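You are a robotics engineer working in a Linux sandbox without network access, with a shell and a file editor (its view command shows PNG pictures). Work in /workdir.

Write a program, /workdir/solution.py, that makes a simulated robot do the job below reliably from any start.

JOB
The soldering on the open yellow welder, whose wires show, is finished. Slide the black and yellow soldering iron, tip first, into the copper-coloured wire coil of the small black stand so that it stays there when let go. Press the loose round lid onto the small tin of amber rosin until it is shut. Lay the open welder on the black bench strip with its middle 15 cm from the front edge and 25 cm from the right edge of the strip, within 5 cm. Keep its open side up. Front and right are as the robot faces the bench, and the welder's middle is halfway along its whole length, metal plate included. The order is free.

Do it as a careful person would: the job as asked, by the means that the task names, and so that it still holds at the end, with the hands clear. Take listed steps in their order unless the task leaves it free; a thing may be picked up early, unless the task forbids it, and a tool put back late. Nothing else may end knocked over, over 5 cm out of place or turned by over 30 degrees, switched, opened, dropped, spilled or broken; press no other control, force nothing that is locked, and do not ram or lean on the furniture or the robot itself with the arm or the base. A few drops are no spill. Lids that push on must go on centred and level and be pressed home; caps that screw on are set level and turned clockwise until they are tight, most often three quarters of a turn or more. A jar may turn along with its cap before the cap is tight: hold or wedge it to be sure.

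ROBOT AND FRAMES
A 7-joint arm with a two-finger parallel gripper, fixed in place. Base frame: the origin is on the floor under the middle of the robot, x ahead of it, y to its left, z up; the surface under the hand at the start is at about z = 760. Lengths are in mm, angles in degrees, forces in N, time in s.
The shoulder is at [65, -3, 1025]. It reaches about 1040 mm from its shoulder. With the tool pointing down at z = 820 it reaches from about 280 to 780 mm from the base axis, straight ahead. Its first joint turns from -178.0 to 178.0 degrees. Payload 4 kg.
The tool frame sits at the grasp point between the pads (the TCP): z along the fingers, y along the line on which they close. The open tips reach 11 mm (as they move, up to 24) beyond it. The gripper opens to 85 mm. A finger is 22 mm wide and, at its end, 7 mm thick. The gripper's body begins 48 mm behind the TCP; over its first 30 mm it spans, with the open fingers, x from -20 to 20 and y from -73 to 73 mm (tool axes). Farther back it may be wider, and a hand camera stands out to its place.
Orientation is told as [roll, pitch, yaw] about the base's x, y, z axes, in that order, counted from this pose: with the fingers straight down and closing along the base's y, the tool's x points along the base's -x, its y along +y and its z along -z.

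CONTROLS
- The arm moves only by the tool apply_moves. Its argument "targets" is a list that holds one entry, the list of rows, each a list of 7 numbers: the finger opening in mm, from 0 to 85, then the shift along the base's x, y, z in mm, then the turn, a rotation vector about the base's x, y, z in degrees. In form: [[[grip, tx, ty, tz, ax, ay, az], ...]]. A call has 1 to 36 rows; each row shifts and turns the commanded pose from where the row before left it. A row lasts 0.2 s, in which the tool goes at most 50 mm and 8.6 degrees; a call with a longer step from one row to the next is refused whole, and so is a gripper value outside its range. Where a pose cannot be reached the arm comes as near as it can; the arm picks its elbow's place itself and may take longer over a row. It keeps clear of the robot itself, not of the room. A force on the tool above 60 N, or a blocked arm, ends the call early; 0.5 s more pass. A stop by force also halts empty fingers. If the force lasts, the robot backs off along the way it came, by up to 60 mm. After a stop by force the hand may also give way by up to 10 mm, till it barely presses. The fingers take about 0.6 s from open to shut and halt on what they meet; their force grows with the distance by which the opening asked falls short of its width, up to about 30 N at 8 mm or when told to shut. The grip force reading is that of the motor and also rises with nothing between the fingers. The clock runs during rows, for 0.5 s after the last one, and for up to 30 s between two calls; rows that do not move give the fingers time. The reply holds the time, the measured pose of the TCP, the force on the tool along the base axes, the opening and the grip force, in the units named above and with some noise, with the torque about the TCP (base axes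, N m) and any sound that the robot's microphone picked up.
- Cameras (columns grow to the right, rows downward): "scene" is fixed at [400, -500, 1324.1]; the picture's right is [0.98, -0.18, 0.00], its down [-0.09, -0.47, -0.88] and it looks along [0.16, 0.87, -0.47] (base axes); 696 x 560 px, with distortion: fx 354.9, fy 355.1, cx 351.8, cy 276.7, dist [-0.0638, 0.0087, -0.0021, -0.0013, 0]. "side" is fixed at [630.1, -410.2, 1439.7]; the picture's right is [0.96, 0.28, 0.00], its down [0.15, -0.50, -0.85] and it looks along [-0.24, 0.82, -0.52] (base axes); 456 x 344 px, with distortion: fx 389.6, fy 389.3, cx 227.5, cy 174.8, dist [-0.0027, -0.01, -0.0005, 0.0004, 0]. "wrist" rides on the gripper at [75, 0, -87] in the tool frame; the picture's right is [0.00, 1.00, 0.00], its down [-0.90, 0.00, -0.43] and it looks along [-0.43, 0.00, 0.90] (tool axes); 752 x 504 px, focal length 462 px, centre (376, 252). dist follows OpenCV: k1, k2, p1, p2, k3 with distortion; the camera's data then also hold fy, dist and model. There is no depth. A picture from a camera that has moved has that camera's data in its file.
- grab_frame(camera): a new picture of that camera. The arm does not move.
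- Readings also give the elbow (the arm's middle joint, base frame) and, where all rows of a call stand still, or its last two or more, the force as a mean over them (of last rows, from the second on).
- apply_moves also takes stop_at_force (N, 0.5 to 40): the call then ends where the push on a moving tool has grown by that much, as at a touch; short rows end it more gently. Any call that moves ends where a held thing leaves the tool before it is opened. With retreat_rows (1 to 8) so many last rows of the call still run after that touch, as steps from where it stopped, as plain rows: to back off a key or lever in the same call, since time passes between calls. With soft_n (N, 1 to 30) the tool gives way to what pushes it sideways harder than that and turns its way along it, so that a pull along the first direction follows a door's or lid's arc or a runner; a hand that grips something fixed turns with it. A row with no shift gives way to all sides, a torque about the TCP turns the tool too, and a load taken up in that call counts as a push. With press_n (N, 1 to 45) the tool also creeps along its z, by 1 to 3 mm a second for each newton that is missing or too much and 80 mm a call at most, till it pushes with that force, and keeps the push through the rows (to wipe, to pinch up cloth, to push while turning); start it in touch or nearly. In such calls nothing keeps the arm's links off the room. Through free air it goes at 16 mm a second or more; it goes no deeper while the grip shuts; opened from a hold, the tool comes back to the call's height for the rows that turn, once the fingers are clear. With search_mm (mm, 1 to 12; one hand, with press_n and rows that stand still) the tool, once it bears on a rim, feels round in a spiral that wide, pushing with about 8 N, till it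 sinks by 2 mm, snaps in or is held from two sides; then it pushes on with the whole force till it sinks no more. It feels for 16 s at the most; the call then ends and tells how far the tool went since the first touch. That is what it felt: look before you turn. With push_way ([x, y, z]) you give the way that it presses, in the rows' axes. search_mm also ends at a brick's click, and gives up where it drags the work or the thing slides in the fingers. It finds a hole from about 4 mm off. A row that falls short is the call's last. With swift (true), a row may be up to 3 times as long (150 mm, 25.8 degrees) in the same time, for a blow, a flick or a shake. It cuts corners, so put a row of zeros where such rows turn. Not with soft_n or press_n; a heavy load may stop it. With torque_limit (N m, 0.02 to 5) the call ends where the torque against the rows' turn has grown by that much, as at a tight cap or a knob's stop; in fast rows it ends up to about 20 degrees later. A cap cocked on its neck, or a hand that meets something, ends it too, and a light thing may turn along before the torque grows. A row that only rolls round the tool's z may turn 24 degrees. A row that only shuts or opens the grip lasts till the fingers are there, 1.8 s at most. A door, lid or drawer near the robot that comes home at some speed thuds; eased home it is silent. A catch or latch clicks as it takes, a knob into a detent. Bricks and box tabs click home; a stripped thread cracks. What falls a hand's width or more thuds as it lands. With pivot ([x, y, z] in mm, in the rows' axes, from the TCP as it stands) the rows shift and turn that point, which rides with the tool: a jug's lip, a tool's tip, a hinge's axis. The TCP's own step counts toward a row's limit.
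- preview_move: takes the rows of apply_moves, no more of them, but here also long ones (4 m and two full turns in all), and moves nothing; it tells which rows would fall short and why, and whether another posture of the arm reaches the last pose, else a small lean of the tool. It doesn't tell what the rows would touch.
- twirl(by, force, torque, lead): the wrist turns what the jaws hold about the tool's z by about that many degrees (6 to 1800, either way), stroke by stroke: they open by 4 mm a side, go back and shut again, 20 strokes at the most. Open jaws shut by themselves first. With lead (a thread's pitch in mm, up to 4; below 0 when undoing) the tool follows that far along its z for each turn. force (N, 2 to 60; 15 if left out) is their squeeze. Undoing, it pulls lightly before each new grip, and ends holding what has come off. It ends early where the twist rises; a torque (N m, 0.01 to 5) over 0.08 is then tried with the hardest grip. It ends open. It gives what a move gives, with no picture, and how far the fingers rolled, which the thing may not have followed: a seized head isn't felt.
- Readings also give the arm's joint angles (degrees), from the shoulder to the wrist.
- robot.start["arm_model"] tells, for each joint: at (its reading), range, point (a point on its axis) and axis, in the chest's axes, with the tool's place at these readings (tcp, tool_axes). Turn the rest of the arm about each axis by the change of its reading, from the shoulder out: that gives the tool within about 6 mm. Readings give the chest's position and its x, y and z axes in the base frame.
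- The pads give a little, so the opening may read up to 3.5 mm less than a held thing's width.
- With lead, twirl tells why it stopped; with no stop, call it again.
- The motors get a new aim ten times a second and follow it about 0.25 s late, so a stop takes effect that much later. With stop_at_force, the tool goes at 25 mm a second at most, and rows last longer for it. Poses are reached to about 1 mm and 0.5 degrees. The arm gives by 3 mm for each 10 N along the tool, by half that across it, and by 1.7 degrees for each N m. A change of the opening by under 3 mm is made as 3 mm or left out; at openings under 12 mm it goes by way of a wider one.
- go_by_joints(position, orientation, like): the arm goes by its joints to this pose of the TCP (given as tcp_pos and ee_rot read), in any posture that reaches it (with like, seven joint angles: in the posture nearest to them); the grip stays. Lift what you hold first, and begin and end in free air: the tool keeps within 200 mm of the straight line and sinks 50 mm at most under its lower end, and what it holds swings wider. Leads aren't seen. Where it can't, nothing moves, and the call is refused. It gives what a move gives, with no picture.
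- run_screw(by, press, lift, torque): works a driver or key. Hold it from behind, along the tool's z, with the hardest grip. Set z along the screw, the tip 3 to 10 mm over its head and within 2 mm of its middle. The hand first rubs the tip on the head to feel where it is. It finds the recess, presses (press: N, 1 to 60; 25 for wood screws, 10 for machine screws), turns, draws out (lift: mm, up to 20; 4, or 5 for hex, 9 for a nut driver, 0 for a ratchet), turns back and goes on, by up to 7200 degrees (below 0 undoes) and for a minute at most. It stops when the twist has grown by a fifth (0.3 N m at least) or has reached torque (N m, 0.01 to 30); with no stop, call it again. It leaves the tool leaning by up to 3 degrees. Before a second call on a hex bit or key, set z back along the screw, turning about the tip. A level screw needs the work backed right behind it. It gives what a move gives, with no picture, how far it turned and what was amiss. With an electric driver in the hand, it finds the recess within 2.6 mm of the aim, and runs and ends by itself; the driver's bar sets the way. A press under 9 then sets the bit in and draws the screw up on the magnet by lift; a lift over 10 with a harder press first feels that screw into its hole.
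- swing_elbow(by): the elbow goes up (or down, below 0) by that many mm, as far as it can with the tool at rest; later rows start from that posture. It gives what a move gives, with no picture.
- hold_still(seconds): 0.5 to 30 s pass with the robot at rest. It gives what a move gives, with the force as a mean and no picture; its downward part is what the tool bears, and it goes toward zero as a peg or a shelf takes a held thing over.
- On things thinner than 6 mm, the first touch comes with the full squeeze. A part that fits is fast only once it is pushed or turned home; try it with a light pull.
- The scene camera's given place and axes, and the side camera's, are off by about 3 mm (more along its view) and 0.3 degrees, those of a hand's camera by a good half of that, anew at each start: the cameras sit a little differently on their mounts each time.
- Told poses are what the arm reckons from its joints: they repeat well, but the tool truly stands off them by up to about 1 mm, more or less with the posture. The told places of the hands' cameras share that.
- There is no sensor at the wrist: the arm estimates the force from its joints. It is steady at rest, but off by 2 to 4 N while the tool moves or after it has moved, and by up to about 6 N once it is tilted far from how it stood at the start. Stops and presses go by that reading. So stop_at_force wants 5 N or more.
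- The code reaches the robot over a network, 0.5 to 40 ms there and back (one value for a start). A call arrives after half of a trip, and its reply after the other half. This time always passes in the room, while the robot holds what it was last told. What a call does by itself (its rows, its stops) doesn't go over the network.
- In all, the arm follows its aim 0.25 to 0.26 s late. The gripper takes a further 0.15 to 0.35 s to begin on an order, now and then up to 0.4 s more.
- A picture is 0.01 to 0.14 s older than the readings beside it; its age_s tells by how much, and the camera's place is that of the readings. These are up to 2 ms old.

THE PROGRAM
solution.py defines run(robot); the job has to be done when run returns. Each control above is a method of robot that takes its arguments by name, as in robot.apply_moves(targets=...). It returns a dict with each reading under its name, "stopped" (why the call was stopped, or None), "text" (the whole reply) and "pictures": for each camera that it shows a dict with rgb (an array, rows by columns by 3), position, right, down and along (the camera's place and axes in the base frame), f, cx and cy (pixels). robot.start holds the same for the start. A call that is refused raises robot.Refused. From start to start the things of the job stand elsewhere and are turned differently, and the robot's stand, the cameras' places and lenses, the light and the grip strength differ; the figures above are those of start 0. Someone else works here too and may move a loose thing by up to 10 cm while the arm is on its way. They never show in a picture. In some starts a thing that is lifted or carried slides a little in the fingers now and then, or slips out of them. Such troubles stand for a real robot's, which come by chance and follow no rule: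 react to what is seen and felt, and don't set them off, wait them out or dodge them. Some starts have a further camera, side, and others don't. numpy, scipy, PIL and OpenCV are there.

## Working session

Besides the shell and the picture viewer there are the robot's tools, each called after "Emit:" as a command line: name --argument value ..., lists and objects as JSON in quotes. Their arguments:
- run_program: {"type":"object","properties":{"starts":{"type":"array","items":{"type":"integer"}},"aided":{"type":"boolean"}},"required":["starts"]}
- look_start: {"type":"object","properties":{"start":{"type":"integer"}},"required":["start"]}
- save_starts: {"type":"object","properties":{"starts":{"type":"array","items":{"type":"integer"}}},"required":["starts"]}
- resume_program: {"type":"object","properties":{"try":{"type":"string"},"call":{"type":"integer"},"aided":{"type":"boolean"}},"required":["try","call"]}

Start 0 reads:
t: 0.0
tcp_pos: [283.8, 361.9, 1074.7]
ee_rot: [0.2, 0.0, 0.0]
contact_force: [0.0, 0.0, 0.0]
ft_torque: [0.0, 0.0, 0.0]
gripper_width: 85.3
gripper_force: 0.2
joint angles: [57.0, 15.7, -1.4, 82.6, 0.3, 81.5, 121.6]
elbow: [126.0, 93.0, 1430.0]
chest position: [0.3, -0.1, 1024.9]
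chest axes: [[1.0, 0.0, 0.0], [0.0, 1.0, 0.0], [0.0, 0.0, 1.0]]
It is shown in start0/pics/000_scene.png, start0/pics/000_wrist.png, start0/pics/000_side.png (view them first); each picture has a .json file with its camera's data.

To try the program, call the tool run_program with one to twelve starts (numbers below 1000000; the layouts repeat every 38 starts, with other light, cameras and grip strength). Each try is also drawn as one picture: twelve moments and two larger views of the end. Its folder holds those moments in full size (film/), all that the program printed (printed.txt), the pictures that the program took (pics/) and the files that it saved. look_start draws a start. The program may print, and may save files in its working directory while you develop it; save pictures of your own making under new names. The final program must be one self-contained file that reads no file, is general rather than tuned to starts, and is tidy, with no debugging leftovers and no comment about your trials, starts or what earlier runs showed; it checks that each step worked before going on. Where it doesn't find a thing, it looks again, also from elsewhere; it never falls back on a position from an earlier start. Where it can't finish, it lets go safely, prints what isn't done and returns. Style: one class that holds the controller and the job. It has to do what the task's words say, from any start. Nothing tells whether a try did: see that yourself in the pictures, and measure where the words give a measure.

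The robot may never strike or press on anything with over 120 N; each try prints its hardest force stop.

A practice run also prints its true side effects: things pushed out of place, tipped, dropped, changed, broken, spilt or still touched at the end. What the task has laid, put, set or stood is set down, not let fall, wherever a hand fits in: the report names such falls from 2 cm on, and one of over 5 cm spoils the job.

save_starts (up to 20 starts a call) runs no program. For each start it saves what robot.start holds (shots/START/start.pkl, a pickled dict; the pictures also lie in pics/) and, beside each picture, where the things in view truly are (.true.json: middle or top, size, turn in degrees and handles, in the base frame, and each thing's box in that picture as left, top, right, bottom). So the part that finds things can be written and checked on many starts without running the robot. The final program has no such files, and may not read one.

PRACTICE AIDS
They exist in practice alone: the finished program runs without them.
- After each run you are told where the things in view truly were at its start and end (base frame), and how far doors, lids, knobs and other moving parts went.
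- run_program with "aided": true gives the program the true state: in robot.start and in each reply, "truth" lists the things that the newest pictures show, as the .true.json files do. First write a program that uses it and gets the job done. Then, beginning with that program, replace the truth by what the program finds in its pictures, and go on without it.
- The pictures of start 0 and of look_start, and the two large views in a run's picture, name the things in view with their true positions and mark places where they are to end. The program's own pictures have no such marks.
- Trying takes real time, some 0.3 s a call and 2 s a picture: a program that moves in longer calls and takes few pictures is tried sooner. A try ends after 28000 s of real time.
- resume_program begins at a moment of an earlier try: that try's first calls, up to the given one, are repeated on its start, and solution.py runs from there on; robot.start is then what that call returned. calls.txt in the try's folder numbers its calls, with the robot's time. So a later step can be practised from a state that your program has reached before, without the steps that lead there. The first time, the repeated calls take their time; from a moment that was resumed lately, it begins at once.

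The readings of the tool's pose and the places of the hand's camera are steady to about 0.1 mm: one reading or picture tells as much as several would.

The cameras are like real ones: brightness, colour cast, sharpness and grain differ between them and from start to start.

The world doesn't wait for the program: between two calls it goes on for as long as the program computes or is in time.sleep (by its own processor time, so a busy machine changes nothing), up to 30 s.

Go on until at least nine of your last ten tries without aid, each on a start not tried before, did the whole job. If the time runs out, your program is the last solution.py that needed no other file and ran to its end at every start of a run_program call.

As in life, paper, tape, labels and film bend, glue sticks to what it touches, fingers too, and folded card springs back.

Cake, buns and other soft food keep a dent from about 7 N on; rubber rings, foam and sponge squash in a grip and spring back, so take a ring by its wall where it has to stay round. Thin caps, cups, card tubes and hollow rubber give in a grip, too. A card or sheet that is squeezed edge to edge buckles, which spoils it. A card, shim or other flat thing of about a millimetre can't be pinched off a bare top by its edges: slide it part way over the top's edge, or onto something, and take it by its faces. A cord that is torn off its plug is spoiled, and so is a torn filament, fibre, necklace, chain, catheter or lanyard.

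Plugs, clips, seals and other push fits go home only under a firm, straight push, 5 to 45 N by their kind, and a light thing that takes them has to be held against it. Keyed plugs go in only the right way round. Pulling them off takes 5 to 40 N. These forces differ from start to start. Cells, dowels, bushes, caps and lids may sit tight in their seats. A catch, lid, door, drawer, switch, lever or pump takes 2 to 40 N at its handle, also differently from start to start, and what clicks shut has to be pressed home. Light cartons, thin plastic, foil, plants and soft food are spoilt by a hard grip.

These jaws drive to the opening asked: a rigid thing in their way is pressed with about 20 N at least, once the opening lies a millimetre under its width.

```bash
cd /workdir; ls -laR . | head -50; cat start0/pics/*.json; nproc; python3 -c "import cv2, scipy, numpy; print(cv2.__version__, scipy.__version__, numpy.__version__)"; pip list 2>/dev/null
```

```text
.:
total 16
drwxr-xr-x  4 agent agent 4096 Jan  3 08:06 .
drwxr-xr-x 22 root  root  4096 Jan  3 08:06 ..
drwxr-xr-x  2 agent agent 4096 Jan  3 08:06 pics
drwxr-xr-x  3 agent agent 4096 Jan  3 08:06 start0

./pics:
total 8
drwxr-xr-x 2 agent agent 4096 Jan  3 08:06 .
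drwxr-xr-x 4 agent agent 4096 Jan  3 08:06 ..

./start0:
total 12
drwxr-xr-x 3 agent agent 4096 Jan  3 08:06 .
drwxr-xr-x 4 agent agent 4096 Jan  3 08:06 ..
drwxr-xr-x 2 agent agent 4096 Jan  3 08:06 pics

./start0/pics:
total 1260
drwxr-xr-x 2 agent agent   4096 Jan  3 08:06 .
drwxr-xr-x 3 agent agent   4096 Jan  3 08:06 ..
-rw-r--r-- 1 agent agent    277 Jan  1  1970 000_scene.json
-rw-r--r-- 1 agent agent 514418 Jan  1  1970 000_scene.png
-rw-r--r-- 1 agent agent    273 Jan  1  1970 000_side.json
-rw-r--r-- 1 agent agent 264010 Jan  1  1970 000_side.png
-rw-r--r-- 1 agent agent    192 Jan  1  1970 000_wrist.json
-rw-r--r-- 1 agent agent 484339 Jan  1  1970 000_wrist.png
{"position": [400.0, -500.0, 1324.1], "right": [0.9835, -0.1807, 0.0], "down": [-0.0856, -0.4658, -0.8808], "along": [0.1591, 0.8663, -0.4735], "f": 354.9, "cx": 351.8, "cy": 276.7, "fy": 355.1, "dist": [-0.0638, 0.0087, -0.0021, -0.0013, 0], "model": "radial", "age_s": 0.114}{"position": [630.1, -410.2, 1439.7], "right": [0.9591, 0.283, 0.0], "down": [0.1476, -0.5002, -0.8532], "along": [-0.2414, 0.8183, -0.5216], "f": 389.6, "cx": 227.5, "cy": 174.8, "fy": 389.3, "dist": [-0.0027, -0.01, -0.0005, 0.0004, 0], "model": "radial", "age_s": 0.123}{"position": [208.0, 360.7, 1162.7], "right": [0.0003, 1.0, 0.003], "down": [0.9028, -0.0016, 0.4301], "along": [0.4301, 0.0026, -0.9028], "f": 462.2, "cx": 376.0, "cy": 252.0, "age_s": 0.108}2
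4.12.0 1.16.1 2.3.5
```

View /workdir/start0/pics/000_scene.png

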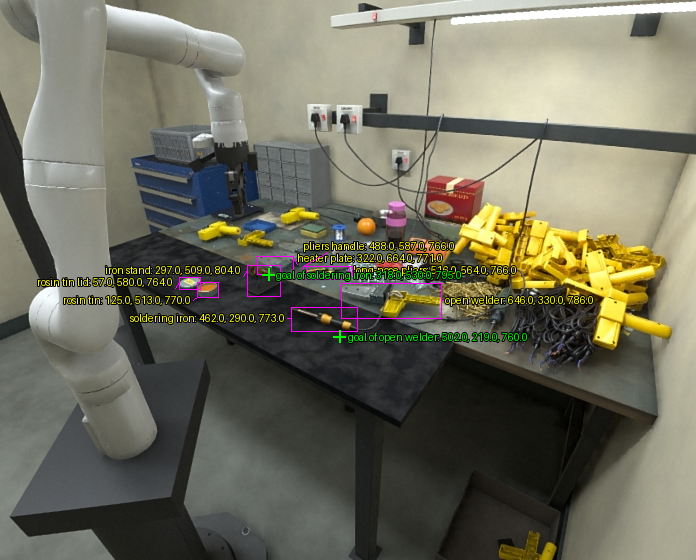

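View /workdir/start0/pics/000_wrist.png

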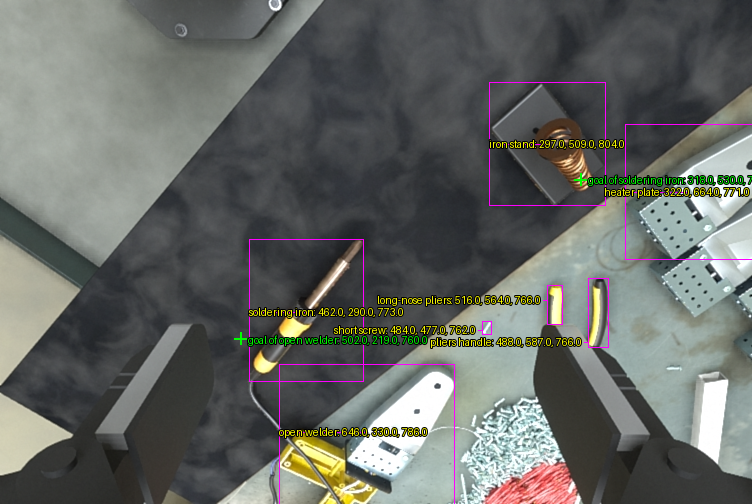

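View /workdir/start0/pics/000_side.png

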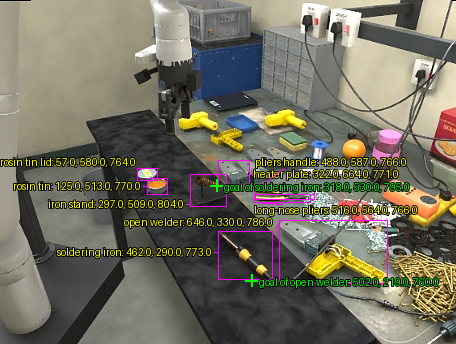

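Emit:
save_starts --starts '[0,1,2,3,4,5,6,7,8,9,10,11,12,13,14,15,16,17,18,19]'

```text
shots/0: start.pkl, pics/000_scene.true.json, pics/000_wrist.true.json, pics/000_side.true.json
shots/1: start.pkl, pics/000_scene.true.json, pics/000_wrist.true.json, pics/000_side.true.json
shots/2: start.pkl, pics/000_scene.true.json, pics/000_wrist.true.json, pics/000_side.true.json
shots/3: start.pkl, pics/000_scene.true.json, pics/000_wrist.true.json, pics/000_side.true.json
shots/4: start.pkl, pics/000_scene.true.json, pics/000_wrist.true.json, pics/000_side.true.json
shots/5: start.pkl, pics/000_scene.true.json, pics/000_wrist.true.json, pics/000_side.true.json
shots/6: start.pkl, pics/000_scene.true.json, pics/000_wrist.true.json, pics/000_side.true.json
shots/7: start.pkl, pics/000_scene.true.json, pics/000_wrist.true.json, pics/000_side.true.json
shots/8: start.pkl, pics/000_scene.true.json, pics/000_wrist.true.json, pics/000_side.true.json
shots/9: start.pkl, pics/000_scene.true.json, pics/000_wrist.true.json, pics/000_side.true.json
shots/10: start.pkl, pics/000_scene.true.json, pics/000_wrist.true.json, pics/000_side.true.json
shots/11: start.pkl, pics/000_scene.true.json, pics/000_wrist.true.json, pics/000_side.true.json
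shots/12: start.pkl, pics/000_scene.true.json, pics/000_wrist.true.json, pics/000_side.true.json
shots/13: start.pkl, pics/000_scene.true.json, pics/000_wrist.true.json, pics/000_side.true.json
shots/14: start.pkl, pics/000_scene.true.json, pics/000_wrist.true.json, pics/000_side.true.json
shots/15: start.pkl, pics/000_scene.true.json, pics/000_wrist.true.json, pics/000_side.true.json
shots/16: start.pkl, pics/000_scene.true.json, pics/000_wrist.true.json, pics/000_side.true.json
shots/17: start.pkl, pics/000_scene.true.json, pics/000_wrist.true.json, pics/000_side.true.json
shots/18: start.pkl, pics/000_scene.true.json, pics/000_wrist.true.json, pics/000_side.true.json
shots/19: start.pkl, pics/000_scene.true.json, pics/000_wrist.true.json, pics/000_side.true.json
```

```bash
cd /workdir; ls -R shots/0; for f in shots/0/pics/*.true.json; do echo $f; cat $f; echo; done; python3 -c "
import pickle
d=pickle.load(open('shots/0/start.pkl','rb'))
for k,v in d.items():
    if k=='pictures':
        for c,p in v.items(): print(c,{a:(b if a!='rgb' else b.shape) for a,b in p.items()})
    else: print(k,repr(v))
"
```

```text
shots/0:
pics
start.pkl

shots/0/pics:
000_scene.json
000_scene.png
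000_scene.true.json
000_side.json
000_side.png
000_side.true.json
000_wrist.json
000_wrist.png
000_wrist.true.json
shots/0/pics/000_scene.true.json
{"time_s": 0.0, "things": [{"name": "soldering iron", "centre": [462.0, 290.0, 773.0], "size": [26.0, 26.0, 202.0], "yaw": 54.0, "tilt": 92, "foot_top_z": [755.0, 792.0], "box": [291, 307, 357, 331]}, {"name": "iron stand coil", "top": [318.0, 530.0, 795.0], "size": [12.0, 12.0], "yaw": -136.0}, {"name": "rosin tin", "centre": [125.0, 513.0, 770.0], "size": [60.0, 60.0, 20.0], "yaw": -166.0, "tilt": 0, "foot_top_z": [760.0, 780.0], "box": [197, 282, 218, 297]}, {"name": "open welder", "centre": [646.0, 330.0, 786.0], "size": [301.0, 121.0, 52.0], "yaw": -34.0, "tilt": 7, "foot_top_z": [742.0, 829.0], "box": [341, 283, 441, 318]}, {"name": "black bench strip", "top": [187.0, 527.0, 760.0], "size": [1340.0, 270.0], "yaw": -45.0}, {"name": "iron stand", "centre": [297.0, 509.0, 804.0], "size": [56.0, 97.0, 89.0], "yaw": -45.0, "tilt": 0, "foot_top_z": [760.0, 849.0], "box": [247, 265, 280, 296]}, {"name": "short screw", "centre": [484.0, 477.0, 762.0], "size": [15.0, 6.0, 6.0], "yaw": -25.0, "tilt": 23, "foot_top_z": [758.0, 767.0]}, {"name": "long-nose pliers", "centre": [516.0, 564.0, 766.0], "size": [185.0, 39.0, 16.0], "yaw": 10.0, "tilt": 0, "foot_top_z": [758.0, 774.0], "box": [306, 266, 349, 279]}, {"name": "heater plate", "centre": [322.0, 664.0, 771.0], "size": [144.0, 66.0, 24.0], "yaw": -47.0, "tilt": 2, "foot_top_z": [756.0, 786.0], "box": [257, 256, 293, 274]}, {"name": "pliers handle", "centre": [488.0, 587.0, 766.0], "moves": "turns", "axis": [0.0, 0.0, -1.0], "pivot": [544.0, 580.0, 762.0], "now": 0.0, "shut_open": [0.0, 28.0], "box": [303, 266, 352, 274]}, {"name": "rosin tin lid", "centre": [57.0, 580.0, 764.0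], "size": [66.0, 65.0, 8.0], "yaw": -45.0, "tilt": 0, "foot_top_z": [760.0, 768.0], "box": [179, 277, 200, 289]}]}
shots/0/pics/000_side.true.json
{"time_s": 0.0, "things": [{"name": "soldering iron", "centre": [462.0, 290.0, 773.0], "size": [26.0, 26.0, 202.0], "yaw": 54.0, "tilt": 92, "foot_top_z": [755.0, 792.0], "box": [218, 231, 272, 279]}, {"name": "iron stand coil", "top": [318.0, 530.0, 795.0], "size": [12.0, 12.0], "yaw": -136.0}, {"name": "rosin tin", "centre": [125.0, 513.0, 770.0], "size": [60.0, 60.0, 20.0], "yaw": -166.0, "tilt": 0, "foot_top_z": [760.0, 780.0], "box": [147, 178, 167, 194]}, {"name": "open welder", "centre": [646.0, 330.0, 786.0], "size": [301.0, 121.0, 52.0], "yaw": -34.0, "tilt": 7, "foot_top_z": [742.0, 829.0], "box": [279, 220, 387, 283]}, {"name": "black bench strip", "top": [187.0, 527.0, 760.0], "size": [1340.0, 270.0], "yaw": -45.0}, {"name": "iron stand", "centre": [297.0, 509.0, 804.0], "size": [56.0, 97.0, 89.0], "yaw": -45.0, "tilt": 0, "foot_top_z": [760.0, 849.0], "box": [190, 174, 226, 206]}, {"name": "short screw", "centre": [484.0, 477.0, 762.0], "size": [15.0, 6.0, 6.0], "yaw": -25.0, "tilt": 23, "foot_top_z": [758.0, 767.0]}, {"name": "long-nose pliers", "centre": [516.0, 564.0, 766.0], "size": [185.0, 39.0, 16.0], "yaw": 10.0, "tilt": 0, "foot_top_z": [758.0, 774.0], "box": [254, 194, 310, 202]}, {"name": "heater plate", "centre": [322.0, 664.0, 771.0], "size": [144.0, 66.0, 24.0], "yaw": -47.0, "tilt": 2, "foot_top_z": [756.0, 786.0], "box": [218, 160, 249, 186]}, {"name": "pliers handle", "centre": [488.0, 587.0, 766.0], "moves": "turns", "axis": [0.0, 0.0, -1.0], "pivot": [544.0, 580.0, 762.0], "now": 0.0, "shut_open": [0.0, 28.0], "box": [255, 189, 314, 199]}, {"name": "rosin tin lid", "centre": [57.0, 580.0, 764.0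], "size": [66.0, 65.0, 8.0], "yaw": -45.0, "tilt": 0, "foot_top_z": [760.0, 768.0], "box": [137, 168, 157, 180]}]}
shots/0/pics/000_wrist.true.json
{"time_s": 0.0, "things": [{"name": "soldering iron", "centre": [462.0, 290.0, 773.0], "size": [26.0, 26.0, 202.0], "yaw": 54.0, "tilt": 92, "foot_top_z": [755.0, 792.0], "box": [249, 239, 363, 381]}, {"name": "iron stand coil", "top": [318.0, 530.0, 795.0], "size": [12.0, 12.0], "yaw": -136.0}, {"name": "rosin tin", "centre": [125.0, 513.0, 770.0], "size": [60.0, 60.0, 20.0], "yaw": -166.0, "tilt": 0, "foot_top_z": [760.0, 780.0]}, {"name": "open welder", "centre": [646.0, 330.0, 786.0], "size": [301.0, 121.0, 52.0], "yaw": -34.0, "tilt": 7, "foot_top_z": [742.0, 829.0], "box": [279, 364, 454, 504]}, {"name": "black bench strip", "top": [187.0, 527.0, 760.0], "size": [1340.0, 270.0], "yaw": -45.0}, {"name": "iron stand", "centre": [297.0, 509.0, 804.0], "size": [56.0, 97.0, 89.0], "yaw": -45.0, "tilt": 0, "foot_top_z": [760.0, 849.0], "box": [489, 82, 605, 205]}, {"name": "short screw", "centre": [484.0, 477.0, 762.0], "size": [15.0, 6.0, 6.0], "yaw": -25.0, "tilt": 23, "foot_top_z": [758.0, 767.0], "box": [482, 321, 491, 334]}, {"name": "long-nose pliers", "centre": [516.0, 564.0, 766.0], "size": [185.0, 39.0, 16.0], "yaw": 10.0, "tilt": 0, "foot_top_z": [758.0, 774.0], "box": [547, 285, 562, 324]}, {"name": "heater plate", "centre": [322.0, 664.0, 771.0], "size": [144.0, 66.0, 24.0], "yaw": -47.0, "tilt": 2, "foot_top_z": [756.0, 786.0], "box": [625, 124, 752, 259]}, {"name": "pliers handle", "centre": [488.0, 587.0, 766.0], "moves": "turns", "axis": [0.0, 0.0, -1.0], "pivot": [544.0, 580.0, 762.0], "now": 0.0, "shut_open": [0.0, 28.0], "box": [588, 278, 608, 347]}, {"name": "rosin tin lid", "centre": [57.0, 580.0, 764.0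], "size": [66.0, 65.0, 8.0], "yaw": -45.0, "tilt": 0, "foot_top_z": [760.0, 768.0]}]}
stopped None
text 't: 0.0\ntcp_pos: [283.8, 361.9, 1074.7]\nee_rot: [0.2, 0.0, 0.0]\ncontact_force: [0.0, 0.0, 0.0]\nft_torque: [0.0, 0.0, 0.0]\ngripper_width: 85.3\ngripper_force: 0.2\njoint angles: [57.0, 15.7, -1.4, 82.6, 0.3, 81.5, 121.6]\nelbow: [126.0, 93.0, 1430.0]\nchest position: [0.3, -0.1, 1024.9]\nchest axes: [[1.0, 0.0, 0.0], [0.0, 1.0, 0.0], [0.0, 0.0, 1.0]]'
t 0.0
tcp_pos [283.8, 361.9, 1074.7]
ee_rot [0.2, 0.0, 0.0]
contact_force [0.0, 0.0, 0.0]
ft_torque [0.0, 0.0, 0.0]
gripper_width 85.3
gripper_force 0.2
joint angles [57.0, 15.7, -1.4, 82.6, 0.3, 81.5, 121.6]
elbow [126.0, 93.0, 1430.0]
chest position [0.3, -0.1, 1024.9]
chest axes [[1.0, 0.0, 0.0], [0.0, 1.0, 0.0], [0.0, 0.0, 1.0]]
scene {'position': array([ 400. , -500. , 1324.1]), 'right': array([ 0.9835, -0.1807,  0.    ]), 'down': array([-0.0856, -0.4658, -0.8808]), 'along': array([ 0.1591,  0.8663, -0.4735]), 'f': 354.9, 'cx': 351.8, 'cy': 276.7, 'fy': 355.1, 'dist': array([-0.0638,  0.0087, -0.0021, -0.0013,  0.    ]), 'model': 'radial', 'age_s': 0.114, 'rgb': (560, 696, 3)}
wrist {'position': array([ 208. ,  360.7, 1162.7]), 'right': array([3.e-04, 1.e+00, 3.e-03]), 'down': array([ 0.9028, -0.0016,  0.4301]), 'along': array([ 0.4301,  0.0026, -0.9028]), 'f': 462.2, 'cx': 376.0, 'cy': 252.0, 'age_s': 0.108, 'rgb': (504, 752, 3)}
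side {'position': array([ 630.1, -410.2, 1439.7]), 'right': array([0.9591, 0.283 , 0.    ]), 'down': array([ 0.1476, -0.5002, -0.8532]), 'along': array([-0.2414,  0.8183, -0.5216]), 'f': 389.6, 'cx': 227.5, 'cy': 174.8, 'fy': 389.3, 'dist': array([-0.0027, -0.01  , -0.0005,  0.0004,  0.    ]), 'model': 'radial', 'age_s': 0.123, 'rgb': (344, 456, 3)}
arm_model {'at': [57.02, 15.71, -1.36, 82.63, 0.31, 81.52, 121.61], 'range': [[-175.0, 175.0], [-126.0, 126.0], [-175.0, 175.0], [2.0, 145.0], [-175.0, 175.0], [-117.0, 117.0], [-175.0, 175.0]], 'point': [[60.0, 0.0, -128.4], [64.5, -2.9, 0.0], [100.9, 41.4, 202.5], [126.5, 92.5, 405.1], [229.1, 271.5, 374.9], [283.9, 360.8, 359.5], [283.8, 361.4, 192.1]], 'axis': [[0.0, 0.0, 1.0], [-0.8389, 0.5444, 0.0], [-0.1474, -0.2272, -0.9626], [-0.8511, 0.525, 0.0065], [-0.5186, -0.8426, 0.1451], [-0.8515, 0.5243, 0.0012], [-0.0003, -0.0026, 1.0]], 'slides': [False, False, False, False, False, False, False], 'tcp': [283.8, 361.8, 50.0], 'tool_axes': [[-1.0, 0.0001, -0.0003], [0.0001, 1.0, 0.0026], [0.0003, 0.0026, -1.0]]}
```

Emit:
save_starts --starts '[20,21,22,23,24,25,26,27,28,29,30,31,32,33,34,35,36,37]'

```text
shots/20: start.pkl, pics/000_scene.true.json, pics/000_wrist.true.json, pics/000_side.true.json
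shots/21: start.pkl, pics/000_scene.true.json, pics/000_wrist.true.json, pics/000_side.true.json
shots/22: start.pkl, pics/000_scene.true.json, pics/000_wrist.true.json, pics/000_side.true.json
shots/23: start.pkl, pics/000_scene.true.json, pics/000_wrist.true.json, pics/000_side.true.json
shots/24: start.pkl, pics/000_scene.true.json, pics/000_wrist.true.json, pics/000_side.true.json
shots/25: start.pkl, pics/000_scene.true.json, pics/000_wrist.true.json, pics/000_side.true.json
shots/26: start.pkl, pics/000_scene.true.json, pics/000_wrist.true.json, pics/000_side.true.json
shots/27: start.pkl, pics/000_scene.true.json, pics/000_wrist.true.json, pics/000_side.true.json
shots/28: start.pkl, pics/000_scene.true.json, pics/000_wrist.true.json, pics/000_side.true.json
shots/29: start.pkl, pics/000_scene.true.json, pics/000_wrist.true.json, pics/000_side.true.json
shots/30: start.pkl, pics/000_scene.true.json, pics/000_wrist.true.json, pics/000_side.true.json
shots/31: start.pkl, pics/000_scene.true.json, pics/000_wrist.true.json, pics/000_side.true.json
shots/32: start.pkl, pics/000_scene.true.json, pics/000_wrist.true.json, pics/000_side.true.json
shots/33: start.pkl, pics/000_scene.true.json, pics/000_wrist.true.json, pics/000_side.true.json
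shots/34: start.pkl, pics/000_scene.true.json, pics/000_wrist.true.json, pics/000_side.true.json
shots/35: start.pkl, pics/000_scene.true.json, pics/000_wrist.true.json, pics/000_side.true.json
shots/36: start.pkl, pics/000_scene.true.json, pics/000_wrist.true.json, pics/000_side.true.json
shots/37: start.pkl, pics/000_scene.true.json, pics/000_wrist.true.json, pics/000_side.true.json
```

```bash
cd /workdir; mkdir -p dev; cat > dev/common.py <<'E'
import pickle, json, glob, numpy as np, cv2, os
def load(s):
    d=pickle.load(open(f'/workdir/shots/{s}/start.pkl','rb'))
    T={}
    for f in glob.glob(f'/workdir/shots/{s}/pics/*.true.json'):
        for t in json.load(open(f))['things']: T[t['name']]=t
    return d,T
E
cat > dev/t1.py <<'E'
from common import *
for s in range(38):
    if not os.path.exists(f'/workdir/shots/{s}'): continue
    d,T=load(s)
    print(s,list(d['pictures']),d['tcp_pos'],d['ee_rot'],d['chest position'],d['pictures']['scene']['position'], d['pictures']['wrist']['f'])
    for n in ['black bench strip','soldering iron','iron stand','iron stand coil','rosin tin','rosin tin lid','open welder']:
        t=T.get(n)
        if t: print('    ',n,t.get('centre',t.get('top')),t['size'],t['yaw'],t.get('tilt'))
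        else: print('    ',n,'MISSING')
E
cd dev; python3 t1.py
```

```text
0 ['scene', 'wrist', 'side'] [283.8, 361.9, 1074.7] [0.2, 0.0, 0.0] [0.3, -0.1, 1024.9] [ 400.  -500.  1324.1] 462.2
     black bench strip [187.0, 527.0, 760.0] [1340.0, 270.0] -45.0 None
     soldering iron [462.0, 290.0, 773.0] [26.0, 26.0, 202.0] 54.0 92
     iron stand [297.0, 509.0, 804.0] [56.0, 97.0, 89.0] -45.0 0
     iron stand coil [318.0, 530.0, 795.0] [12.0, 12.0] -136.0 None
     rosin tin [125.0, 513.0, 770.0] [60.0, 60.0, 20.0] -166.0 0
     rosin tin lid [57.0, 580.0, 764.0] [66.0, 65.0, 8.0] -45.0 0
     open welder [646.0, 330.0, 786.0] [301.0, 121.0, 52.0] -34.0 7
1 ['scene', 'wrist', 'side'] [90.5, 365.5, 1107.6] [0.0, 0.0, 0.0] [-0.2, -0.2, 1024.6] [ 400.  -500.  1324.1] 462.2
     black bench strip [223.0, 562.0, 760.0] [1340.0, 270.0] -45.0 None
     soldering iron [497.0, 325.0, 773.0] [26.0, 26.0, 202.0] 54.0 92
     iron stand [332.0, 545.0, 804.0] [56.0, 97.0, 89.0] -45.0 0
     iron stand coil [354.0, 565.0, 795.0] [12.0, 12.0] -136.0 None
     rosin tin [235.0, 470.0, 770.0] [60.0, 60.0, 20.0] 150.0 0
     rosin tin lid [92.0, 615.0, 764.0] [66.0, 65.0, 8.0] -45.0 0
     open welder [681.0, 365.0, 786.0] [301.0, 121.0, 52.0] -34.0 7
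2 ['scene', 'wrist', 'side'] [265.7, 375.3, 1015.5] [0.0, 0.0, 0.1] [0.0, -0.1, 1024.9] [ 400.  -500.  1324.1] 462.2
     black bench strip [187.0, 527.0, 760.0] [1340.0, 270.0] -45.0 None
     soldering iron [462.0, 290.0, 773.0] [26.0, 26.0, 202.0] 54.0 92
     iron stand [297.0, 509.0, 804.0] [56.0, 97.0, 89.0] -45.0 0
     iron stand coil [318.0, 530.0, 795.0] [12.0, 12.0] -136.0 None
     rosin tin [270.0, 341.0, 770.0] [60.0, 60.0, 20.0] 117.0 0
     rosin tin lid [56.0, 580.0, 764.0] [66.0, 65.0, 8.0] -45.0 0
     open welder [646.0, 330.0, 786.0] [301.0, 121.0, 52.0] -34.0 7
3 ['scene', 'wrist', 'side'] [488.8, -235.9, 1024.1] [-0.1, 0.0, 0.0] [0.1, -0.0, 1024.8] [  50.  -500.  1484.1] 462.2
     black bench strip [455.0, 240.0, 760.0] [1340.0, 270.0] -90.0 None
     soldering iron [481.0, -122.0, 773.0] [26.0, 26.0, 202.0] 9.0 92
     iron stand MISSING
     iron stand coil [550.0, 149.0, 795.0] [12.0, 12.0] 179.0 None
     rosin tin [451.0, 484.0, 770.0] [60.0, 60.0, 20.0] 32.0 0
     rosin tin lid MISSING
     open welder [640.0, -224.0, 786.0] [301.0, 121.0, 52.0] -79.0 7
4 ['scene', 'wrist', 'side'] [435.9, 309.5, 1061.0] [0.1, -0.1, 0.0] [0.1, -0.0, 1024.9] [ 400.  -650.  1324.1] 462.2
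     black bench strip [505.0, 240.0, 760.0] [1340.0, 270.0] -90.0 None
     soldering iron [531.0, -122.0, 773.0] [26.0, 26.0, 202.0] 9.0 92
     iron stand [570.0, 150.0, 804.0] [56.0, 97.0, 89.0] -90.0 0
     iron stand coil [600.0, 149.0, 795.0] [12.0, 12.0] 179.0 None
     rosin tin [584.0, 435.0, 770.0] [60.0, 60.0, 20.0] 99.0 0
     rosin tin lid [450.0, 370.0, 764.0] [66.0, 65.0, 8.0] -90.0 0
     open welder [690.0, -224.0, 786.0] [301.0, 121.0, 52.0] -79.0 7
5 ['scene', 'wrist', 'side'] [-19.8, 421.6, 1050.1] [0.1, 0.0, 0.1] [0.1, 0.1, 1024.9] [ 220.   650.  1484.1] 462.2
     black bench strip [187.0, 527.0, 760.0] [1340.0, 270.0] -45.0 None
     soldering iron [462.0, 290.0, 773.0] [26.0, 26.0, 202.0] 54.0 92
     iron stand [297.0, 509.0, 804.0] [56.0, 97.0, 89.0] -45.0 0
     iron stand coil [318.0, 530.0, 795.0] [12.0, 12.0] -136.0 None
     rosin tin [210.0, 637.0, 770.0] [60.0, 60.0, 20.0] -119.0 0
     rosin tin lid [56.0, 580.0, 764.0] [66.0, 65.0, 8.0] -45.0 0
     open welder [646.0, 330.0, 786.0] [301.0, 121.0, 52.0] -34.0 7
6 ['scene', 'wrist', 'side'] [436.6, 298.9, 1010.2] [0.0, 0.0, 0.0] [-0.0, -0.0, 1024.8] [  50.   650.  1324.1] 462.2
     black bench strip [117.0, 527.0, 760.0] [1340.0, 270.0] -45.0 None
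     soldering iron [391.0, 290.0, 773.0] [26.0, 26.0, 202.0] 54.0 92
     iron stand MISSING
     iron stand coil [248.0, 530.0, 795.0] [12.0, 12.0] -136.0 None
     rosin tin [117.0, 643.0, 770.0] [60.0, 60.0, 20.0] -90.0 0
     rosin tin lid MISSING
     open welder [575.0, 330.0, 786.0] [301.0, 121.0, 52.0] -34.0 7
7 ['scene', 'wrist', 'side'] [386.0, 250.0, 1108.7] [0.0, 0.0, 0.0] [0.1, -0.1, 1024.8] [  50.   650.  1324.1] 462.2
     black bench strip [152.0, 491.0, 760.0] [1340.0, 270.0] -45.0 None
     soldering iron [426.0, 254.0, 773.0] [26.0, 26.0, 202.0] 54.0 92
     iron stand [262.0, 474.0, 804.0] [56.0, 97.0, 89.0] -45.0 0
     iron stand coil [283.0, 494.0, 795.0] [12.0, 12.0] -136.0 None
     rosin tin [206.0, 307.0, 770.0] [60.0, 60.0, 20.0] 162.0 0
     rosin tin lid MISSING
     open welder [611.0, 294.0, 786.0] [301.0, 121.0, 52.0] -34.0 7
8 ['scene', 'wrist', 'side'] [16.2, 376.1, 1084.1] [0.0, 0.0, -0.1] [-0.1, -0.2, 1024.8] [ 220.   650.  1484.1] 462.2
     black bench strip [258.0, 527.0, 760.0] [1340.0, 270.0] -45.0 None
     soldering iron [532.0, 290.0, 773.0] [26.0, 26.0, 202.0] 54.0 92
     iron stand MISSING
     iron stand coil [389.0, 530.0, 795.0] [12.0, 12.0] -136.0 None
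     rosin tin [186.0, 680.0, 770.0] [60.0, 60.0, 20.0] -143.0 0
     rosin tin lid [127.0, 580.0, 764.0] [66.0, 65.0, 8.0] -45.0 0
     open welder [717.0, 330.0, 786.0] [301.0, 121.0, 52.0] -34.0 7
9 ['scene', 'wrist', 'side'] [426.0, 174.3, 1098.3] [0.1, 0.0, 0.0] [-0.1, 0.0, 1024.8] [ 220.  -650.  1484.1] 462.2
     black bench strip [223.0, 492.0, 760.0] [1340.0, 270.0] -45.0 None
     soldering iron [497.0, 255.0, 773.0] [26.0, 26.0, 202.0] 54.0 92
     iron stand MISSING
     iron stand coil [354.0, 495.0, 795.0] [12.0, 12.0] -136.0 None
     rosin tin [271.0, 368.0, 770.0] [60.0, 60.0, 20.0] 20.0 0
     rosin tin lid MISSING
     open welder [681.0, 294.0, 786.0] [301.0, 121.0, 52.0] -34.0 7
10 ['scene', 'wrist', 'side'] [24.1, 375.5, 1099.2] [0.0, 0.0, 0.0] [0.1, -0.2, 1025.0] [ 400.   500.  1484.1] 462.2
     black bench strip [187.0, 598.0, 760.0] [1340.0, 270.0] -45.0 None
     soldering iron [461.0, 361.0, 773.0] [26.0, 26.0, 202.0] 54.0 92
     iron stand MISSING
     iron stand coil [318.0, 601.0, 795.0] [12.0, 12.0] -136.0 None
     rosin tin [203.0, 616.0, 770.0] [60.0, 60.0, 20.0] 128.0 0
     rosin tin lid [56.0, 651.0, 764.0] [66.0, 65.0, 8.0] -45.0 0
     open welder [646.0, 401.0, 786.0] [301.0, 121.0, 52.0] -34.0 7
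11 ['scene', 'wrist', 'side'] [407.9, 212.0, 1093.5] [0.0, 0.0, 0.1] [-0.0, -0.0, 1024.7] [  50.   650.  1484.1] 462.2
     black bench strip [152.0, 562.0, 760.0] [1340.0, 270.0] -45.0 None
     soldering iron [426.0, 325.0, 773.0] [26.0, 26.0, 202.0] 54.0 92
     iron stand MISSING
     iron stand coil [283.0, 565.0, 795.0] [12.0, 12.0] -136.0 None
     rosin tin [68.0, 695.0, 770.0] [60.0, 60.0, 20.0] -124.0 0
     rosin tin lid MISSING
     open welder [611.0, 365.0, 786.0] [301.0, 121.0, 52.0] -34.0 7
12 ['scene', 'wrist', 'side'] [449.1, 101.1, 1067.5] [0.1, -0.1, -0.2] [0.1, -0.0, 1024.8] [ 220.   650.  1484.1] 462.2
     black bench strip [187.0, 456.0, 760.0] [1340.0, 270.0] -45.0 None
     soldering iron [462.0, 219.0, 773.0] [26.0, 26.0, 202.0] 54.0 92
     iron stand MISSING
     iron stand coil [318.0, 459.0, 795.0] [12.0, 12.0] -136.0 None
     rosin tin [340.0, 330.0, 770.0] [60.0, 60.0, 20.0] -132.0 0
     rosin tin lid MISSING
     open welder [646.0, 259.0, 786.0] [301.0, 121.0, 52.0] -34.0 7
13 ['scene', 'wrist', 'side'] [190.2, 404.8, 1062.7] [0.0, 0.0, 0.0] [0.0, 0.1, 1024.8] [ 400.   500.  1484.1] 462.2
     black bench strip [258.0, 527.0, 760.0] [1340.0, 270.0] -45.0 None
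     soldering iron [532.0, 290.0, 773.0] [26.0, 26.0, 202.0] 54.0 92
     iron stand [368.0, 509.0, 804.0] [56.0, 97.0, 89.0] -45.0 0
     iron stand coil [389.0, 530.0, 795.0] [12.0, 12.0] -136.0 None
     rosin tin [296.0, 579.0, 770.0] [60.0, 60.0, 20.0] -12.0 0
     rosin tin lid [127.0, 580.0, 764.0] [66.0, 65.0, 8.0] -45.0 0
     open welder [717.0, 330.0, 786.0] [301.0, 121.0, 52.0] -34.0 7
14 ['scene', 'wrist', 'side'] [74.9, 453.1, 1066.4] [0.0, -0.1, 0.1] [0.1, -0.1, 1024.8] [ 220.   650.  1324.1] 462.2
     black bench strip [187.0, 527.0, 760.0] [1340.0, 270.0] -45.0 None
     soldering iron [462.0, 290.0, 773.0] [26.0, 26.0, 202.0] 54.0 92
     iron stand [297.0, 509.0, 804.0] [56.0, 97.0, 89.0] -45.0 0
     iron stand coil [318.0, 530.0, 795.0] [12.0, 12.0] -136.0 None
     rosin tin [214.0, 637.0, 770.0] [60.0, 60.0, 20.0] -19.0 0
     rosin tin lid [56.0, 580.0, 764.0] [66.0, 65.0, 8.0] -45.0 0
     open welder [646.0, 330.0, 786.0] [301.0, 121.0, 52.0] -34.0 7
15 ['scene', 'wrist', 'side'] [277.6, 328.6, 1025.8] [0.0, 0.0, 0.0] [-0.0, -0.1, 1024.7] [ 400.  -500.  1324.1] 462.2
     black bench strip [152.0, 562.0, 760.0] [1340.0, 270.0] -45.0 None
     soldering iron [426.0, 325.0, 773.0] [26.0, 26.0, 202.0] 54.0 92
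     iron stand [261.0, 545.0, 804.0] [56.0, 97.0, 89.0] -45.0 0
     iron stand coil [283.0, 565.0, 795.0] [12.0, 12.0] -136.0 None
     rosin tin [152.0, 670.0, 770.0] [60.0, 60.0, 20.0] -32.0 0
     rosin tin lid MISSING
     open welder [611.0, 365.0, 786.0] [301.0, 121.0, 52.0] -34.0 7
16 ['scene', 'wrist', 'side'] [380.7, 257.9, 1116.2] [0.0, 0.0, 0.0] [0.1, -0.0, 1025.0] [  50.  -650.  1484.1] 462.2
     black bench strip [187.0, 527.0, 760.0] [1340.0, 270.0] -45.0 None
     soldering iron [462.0, 290.0, 773.0] [26.0, 26.0, 202.0] 54.0 92
     iron stand [297.0, 509.0, 804.0] [56.0, 97.0, 89.0] -45.0 0
     iron stand coil [318.0, 530.0, 795.0] [12.0, 12.0] -136.0 None
     rosin tin [247.0, 370.0, 770.0] [60.0, 60.0, 20.0] -82.0 0
     rosin tin lid MISSING
     open welder [646.0, 330.0, 786.0] [301.0, 121.0, 52.0] -34.0 7
17 ['scene', 'wrist', 'side'] [457.6, 45.6, 1075.3] [0.0, 0.0, 0.0] [-0.0, 0.1, 1024.9] [ 220.   650.  1484.1] 462.2
     black bench strip [223.0, 492.0, 760.0] [1340.0, 270.0] -45.0 None
     soldering iron [497.0, 255.0, 773.0] [26.0, 26.0, 202.0] 54.0 92
     iron stand MISSING
     iron stand coil [354.0, 495.0, 795.0] [12.0, 12.0] -136.0 None
     rosin tin [189.0, 663.0, 770.0] [60.0, 60.0, 20.0] 43.0 0
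     rosin tin lid MISSING
     open welder [681.0, 294.0, 786.0] [301.0, 121.0, 52.0] -34.0 7
18 ['scene', 'wrist', 'side'] [445.0, 116.1, 1017.8] [0.0, 0.0, 0.0] [-0.0, 0.0, 1024.8] [ 220.   650.  1324.1] 462.2
     black bench strip [116.0, 527.0, 760.0] [1340.0, 270.0] -45.0 None
     soldering iron [391.0, 290.0, 773.0] [26.0, 26.0, 202.0] 54.0 92
     iron stand MISSING
     iron stand coil [247.0, 530.0, 795.0] [12.0, 12.0] -136.0 None
     rosin tin [148.0, 607.0, 770.0] [60.0, 60.0, 20.0] -84.0 0
     rosin tin lid MISSING
     open welder [575.0, 330.0, 786.0] [301.0, 121.0, 52.0] -34.0 7
19 ['scene', 'wrist', 'side'] [333.6, 354.2, 1034.0] [0.1, -0.1, 0.0] [-0.1, -0.1, 1025.0] [ 400.   650.  1484.1] 462.2
     black bench strip [223.0, 492.0, 760.0] [1340.0, 270.0] -45.0 None
     soldering iron [497.0, 255.0, 773.0] [26.0, 26.0, 202.0] 54.0 92
     iron stand [332.0, 474.0, 804.0] [56.0, 97.0, 89.0] -45.0 0
     iron stand coil [354.0, 495.0, 795.0] [12.0, 12.0] -136.0 None
     rosin tin [289.0, 567.0, 770.0] [60.0, 60.0, 20.0] -30.0 0
     rosin tin lid [92.0, 545.0, 764.0] [66.0, 65.0, 8.0] -45.0 0
     open welder [681.0, 294.0, 786.0] [301.0, 121.0, 52.0] -34.0 7
20 ['scene', 'wrist', 'side'] [436.2, 146.1, 1072.4] [0.0, 0.0, 0.0] [0.0, -0.0, 1024.8] [  50.   650.  1324.1] 462.2
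     black bench strip [187.0, 527.0, 760.0] [1340.0, 270.0] -45.0 None
     soldering iron [462.0, 290.0, 773.0] [26.0, 26.0, 202.0] 54.0 92
     iron stand MISSING
     iron stand coil [318.0, 530.0, 795.0] [12.0, 12.0] -136.0 None
     rosin tin [297.0, 392.0, 770.0] [60.0, 60.0, 20.0] -54.0 0
     rosin tin lid MISSING
     open welder [646.0, 330.0, 786.0] [301.0, 121.0, 52.0] -34.0 7
21 ['scene', 'wrist', 'side'] [273.7, 342.5, 1063.1] [0.1, -0.1, 0.0] [0.1, 0.2, 1024.9] [ 220.  -650.  1324.1] 462.2
     black bench strip [187.0, 456.0, 760.0] [1340.0, 270.0] -45.0 None
     soldering iron [462.0, 219.0, 773.0] [26.0, 26.0, 202.0] 54.0 92
     iron stand [297.0, 438.0, 804.0] [56.0, 97.0, 89.0] -45.0 0
     iron stand coil [318.0, 459.0, 795.0] [12.0, 12.0] -136.0 None
     rosin tin [148.0, 375.0, 770.0] [60.0, 60.0, 20.0] 4.0 0
     rosin tin lid [57.0, 509.0, 764.0] [66.0, 65.0, 8.0] -45.0 0
     open welder [646.0, 259.0, 786.0] [301.0, 121.0, 52.0] -34.0 7
22 ['scene', 'wrist', 'side'] [333.8, 295.2, 1065.8] [0.0, 0.0, 0.1] [-0.0, 0.0, 1024.9] [ 400.   500.  1484.1] 462.2
     black bench strip [152.0, 491.0, 760.0] [1340.0, 270.0] -45.0 None
     soldering iron [426.0, 254.0, 773.0] [26.0, 26.0, 202.0] 54.0 92
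     iron stand [261.0, 474.0, 804.0] [56.0, 97.0, 89.0] -45.0 0
     iron stand coil [283.0, 495.0, 795.0] [12.0, 12.0] -136.0 None
     rosin tin [123.0, 390.0, 770.0] [60.0, 60.0, 20.0] 6.0 0
     rosin tin lid MISSING
     open welder [611.0, 294.0, 786.0] [301.0, 121.0, 52.0] -34.0 7
23 ['scene', 'wrist', 'side'] [370.4, 272.7, 1046.1] [0.0, 0.0, -0.1] [0.1, 0.2, 1024.7] [  50.   650.  1324.1] 462.2
     black bench strip [187.0, 527.0, 760.0] [1340.0, 270.0] -45.0 None
     soldering iron [462.0, 290.0, 773.0] [26.0, 26.0, 202.0] 54.0 92
     iron stand [297.0, 509.0, 804.0] [56.0, 97.0, 89.0] -45.0 0
     iron stand coil [318.0, 530.0, 795.0] [12.0, 12.0] -136.0 None
     rosin tin [149.0, 475.0, 770.0] [60.0, 60.0, 20.0] -139.0 0
     rosin tin lid MISSING
     open welder [646.0, 330.0, 786.0] [301.0, 121.0, 52.0] -34.0 7
24 ['scene', 'wrist', 'side'] [60.7, 455.6, 1022.2] [-0.1, -0.1, 0.1] [-0.0, -0.1, 1024.9] [ 220.   650.  1484.1] 462.2
     black bench strip [152.0, 491.0, 760.0] [1340.0, 270.0] -45.0 None
     soldering iron [426.0, 254.0, 773.0] [26.0, 26.0, 202.0] 54.0 92
     iron stand [261.0, 474.0, 804.0] [56.0, 97.0, 89.0] -45.0 0
     iron stand coil [283.0, 495.0, 795.0] [12.0, 12.0] -136.0 None
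     rosin tin [293.0, 385.0, 770.0] [60.0, 60.0, 20.0] -41.0 0
     rosin tin lid [21.0, 544.0, 764.0] [66.0, 65.0, 8.0] -45.0 0
     open welder [611.0, 294.0, 786.0] [301.0, 121.0, 52.0] -34.0 7
25 ['scene', 'wrist', 'side'] [454.4, -71.9, 1081.3] [-0.1, 0.0, 0.0] [0.2, -0.1, 1024.8] [ 220.  -650.  1324.1] 462.2
     black bench strip [455.0, 190.0, 760.0] [1340.0, 270.0] -90.0 None
     soldering iron [481.0, -172.0, 773.0] [26.0, 26.0, 202.0] 9.0 92
     iron stand [520.0, 100.0, 804.0] [56.0, 97.0, 89.0] -90.0 0
     iron stand coil [550.0, 99.0, 795.0] [12.0, 12.0] 179.0 None
     rosin tin [349.0, 418.0, 770.0] [60.0, 60.0, 20.0] -154.0 0
     rosin tin lid MISSING
     open welder [640.0, -274.0, 786.0] [301.0, 121.0, 52.0] -79.0 7
26 ['scene', 'wrist', 'side'] [352.2, 296.8, 1060.8] [0.1, -0.1, 0.1] [-0.0, 0.1, 1024.8] [ 400.   500.  1484.1] 462.2
     black bench strip [223.0, 562.0, 760.0] [1340.0, 270.0] -45.0 None
     soldering iron [497.0, 325.0, 773.0] [26.0, 26.0, 202.0] 54.0 92
     iron stand [332.0, 545.0, 804.0] [56.0, 97.0, 89.0] -45.0 0
     iron stand coil [354.0, 565.0, 795.0] [12.0, 12.0] -136.0 None
     rosin tin [241.0, 441.0, 770.0] [60.0, 60.0, 20.0] 109.0 0
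     rosin tin lid MISSING
     open welder [681.0, 365.0, 786.0] [301.0, 121.0, 52.0] -34.0 7
27 ['scene', 'wrist', 'side'] [465.8, -66.1, 1030.2] [0.0, 0.1, 0.1] [-0.2, -0.1, 1025.0] [  50.  -500.  1324.1] 462.2
     black bench strip [505.0, 240.0, 760.0] [1340.0, 270.0] -90.0 None
     soldering iron [531.0, -122.0, 773.0] [26.0, 26.0, 202.0] 9.0 92
     iron stand [570.0, 150.0, 804.0] [56.0, 97.0, 89.0] -90.0 0
     iron stand coil [600.0, 149.0, 795.0] [12.0, 12.0] 179.0 None
     rosin tin [571.0, 457.0, 770.0] [60.0, 60.0, 20.0] 159.0 0
     rosin tin lid MISSING
     open welder [690.0, -224.0, 786.0] [301.0, 121.0, 52.0] -79.0 7
28 ['scene', 'wrist', 'side'] [216.7, 405.8, 1028.1] [0.1, 0.0, 0.0] [-0.0, -0.1, 1024.8] [ 400.  -500.  1324.1] 462.2
     black bench strip [152.0, 491.0, 760.0] [1340.0, 270.0] -45.0 None
     soldering iron [426.0, 254.0, 773.0] [26.0, 26.0, 202.0] 54.0 92
     iron stand [261.0, 474.0, 804.0] [56.0, 97.0, 89.0] -45.0 0
     iron stand coil [283.0, 495.0, 795.0] [12.0, 12.0] -136.0 None
     rosin tin [108.0, 472.0, 770.0] [60.0, 60.0, 20.0] -100.0 0
     rosin tin lid [21.0, 544.0, 764.0] [66.0, 65.0, 8.0] -45.0 0
     open welder [611.0, 294.0, 786.0] [301.0, 121.0, 52.0] -34.0 7
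29 ['scene', 'wrist', 'side'] [427.8, 168.2, 1098.5] [0.0, 0.0, 0.1] [-0.1, -0.0, 1024.7] [ 400.  -500.  1324.1] 462.2
     black bench strip [152.0, 562.0, 760.0] [1340.0, 270.0] -45.0 None
     soldering iron [426.0, 325.0, 773.0] [26.0, 26.0, 202.0] 54.0 92
     iron stand MISSING
     iron stand coil [283.0, 565.0, 795.0] [12.0, 12.0] -136.0 None
     rosin tin [141.0, 554.0, 770.0] [60.0, 60.0, 20.0] -150.0 0
     rosin tin lid MISSING
     open welder [611.0, 365.0, 786.0] [301.0, 121.0, 52.0] -34.0 7
30 ['scene', 'wrist', 'side'] [416.7, 160.1, 1089.3] [0.0, 0.0, 0.0] [-0.1, 0.1, 1024.9] [ 220.  -650.  1484.1] 462.2
     black bench strip [187.0, 527.0, 760.0] [1340.0, 270.0] -45.0 None
     soldering iron [462.0, 290.0, 773.0] [26.0, 26.0, 202.0] 54.0 92
     iron stand MISSING
     iron stand coil [318.0, 530.0, 795.0] [12.0, 12.0] -136.0 None
     rosin tin [133.0, 475.0, 770.0] [60.0, 60.0, 20.0] -4.0 0
     rosin tin lid MISSING
     open welder [646.0, 330.0, 786.0] [301.0, 121.0, 52.0] -34.0 7
31 ['scene', 'wrist', 'side'] [359.0, 276.5, 1023.4] [-0.1, 0.0, -0.1] [0.1, 0.1, 1024.7] [ 220.   650.  1324.1] 462.2
     black bench strip [223.0, 562.0, 760.0] [1340.0, 270.0] -45.0 None
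     soldering iron [497.0, 325.0, 773.0] [26.0, 26.0, 202.0] 54.0 92
     iron stand [332.0, 544.0, 804.0] [56.0, 97.0, 89.0] -45.0 0
     iron stand coil [354.0, 565.0, 795.0] [12.0, 12.0] -136.0 None
     rosin tin [189.0, 708.0, 770.0] [60.0, 60.0, 20.0] -103.0 0
     rosin tin lid MISSING
     open welder [681.0, 365.0, 786.0] [301.0, 121.0, 52.0] -34.0 7
32 ['scene', 'wrist', 'side'] [23.6, 452.4, 1053.8] [0.0, 0.0, 0.0] [0.0, 0.0, 1024.6] [ 220.   650.  1484.1] 462.2
     black bench strip [223.0, 492.0, 760.0] [1340.0, 270.0] -45.0 None
     soldering iron [497.0, 255.0, 773.0] [26.0, 26.0, 202.0] 54.0 92
     iron stand [332.0, 474.0, 804.0] [56.0, 97.0, 89.0] -45.0 0
     iron stand coil [354.0, 495.0, 795.0] [12.0, 12.0] -136.0 None
     rosin tin [61.0, 692.0, 770.0] [60.0, 60.0, 20.0] 59.0 0
     rosin tin lid [92.0, 545.0, 764.0] [66.0, 65.0, 8.0] -45.0 0
     open welder [681.0, 294.0, 786.0] [301.0, 121.0, 52.0] -34.0 7
33 ['scene', 'wrist', 'side'] [258.5, 394.5, 1032.3] [0.0, 0.0, 0.0] [0.1, -0.1, 1024.9] [ 400.   650.  1324.1] 462.2
     black bench strip [187.0, 527.0, 760.0] [1340.0, 270.0] -45.0 None
     soldering iron [462.0, 290.0, 773.0] [26.0, 26.0, 202.0] 54.0 92
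     iron stand [297.0, 509.0, 804.0] [56.0, 97.0, 89.0] -45.0 0
     iron stand coil [318.0, 530.0, 795.0] [12.0, 12.0] -136.0 None
     rosin tin [-10.0, 631.0, 770.0] [60.0, 60.0, 20.0] -129.0 0
     rosin tin lid [57.0, 580.0, 764.0] [66.0, 65.0, 8.0] -45.0 0
     open welder [646.0, 330.0, 786.0] [301.0, 121.0, 52.0] -34.0 7
34 ['scene', 'wrist', 'side'] [140.9, 349.1, 1114.1] [0.1, 0.0, 0.0] [-0.1, 0.0, 1024.6] [  50.   650.  1324.1] 462.2
     black bench strip [152.0, 491.0, 760.0] [1340.0, 270.0] -45.0 None
     soldering iron [426.0, 254.0, 773.0] [26.0, 26.0, 202.0] 54.0 92
     iron stand [261.0, 474.0, 804.0] [56.0, 97.0, 89.0] -45.0 0
     iron stand coil [283.0, 495.0, 795.0] [12.0, 12.0] -136.0 None
     rosin tin [186.0, 564.0, 770.0] [60.0, 60.0, 20.0] -166.0 0
     rosin tin lid [21.0, 544.0, 764.0] [66.0, 65.0, 8.0] -45.0 0
     open welder [611.0, 294.0, 786.0] [301.0, 121.0, 52.0] -34.0 7
35 ['scene', 'wrist', 'side'] [464.1, 116.0, 1049.9] [0.0, 0.0, 0.0] [-0.1, 0.0, 1024.9] [  50.1  649.8 1483.6] 462.2
     black bench strip [187.0, 527.0, 760.0] [1340.0, 270.0] -45.0 None
     soldering iron [462.0, 290.0, 773.0] [26.0, 26.0, 202.0] 54.0 92
     iron stand MISSING
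     iron stand coil [318.0, 530.0, 795.0] [12.0, 12.0] -136.0 None
     rosin tin [71.0, 704.0, 770.0] [60.0, 60.0, 20.0] 89.0 0
     rosin tin lid MISSING
     open welder [646.0, 330.0, 786.0] [301.0, 121.0, 52.0] -34.0 7
36 ['scene', 'wrist', 'side'] [257.5, 380.8, 1090.8] [0.0, 0.0, 0.0] [0.1, -0.2, 1024.7] [ 400.  -500.  1484.1] 462.2
     black bench strip [152.0, 491.0, 760.0] [1340.0, 270.0] -45.0 None
     soldering iron [426.0, 254.0, 773.0] [26.0, 26.0, 202.0] 54.0 92
     iron stand [262.0, 474.0, 804.0] [56.0, 97.0, 89.0] -45.0 0
     iron stand coil [283.0, 494.0, 795.0] [12.0, 12.0] -136.0 None
     rosin tin [122.0, 432.0, 770.0] [60.0, 60.0, 20.0] 85.0 0
     rosin tin lid [21.0, 544.0, 764.0] [66.0, 65.0, 8.0] -45.0 0
     open welder [611.0, 294.0, 786.0] [301.0, 121.0, 52.0] -34.0 7
37 ['scene', 'wrist', 'side'] [447.7, 272.9, 1049.6] [0.1, 0.0, 0.0] [-0.1, 0.2, 1024.8] [ 400.   650.  1324.1] 462.2
     black bench strip [187.0, 598.0, 760.0] [1340.0, 270.0] -45.0 None
     soldering iron [461.0, 361.0, 773.0] [26.0, 26.0, 202.0] 54.0 92
     iron stand [297.0, 580.0, 804.0] [56.0, 97.0, 89.0] -45.0 0
     iron stand coil [318.0, 601.0, 795.0] [12.0, 12.0] -136.0 None
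     rosin tin [211.0, 465.0, 770.0] [60.0, 60.0, 20.0] 32.0 0
     rosin tin lid MISSING
     open welder [646.0, 401.0, 786.0] [301.0, 121.0, 52.0] -34.0 7
```

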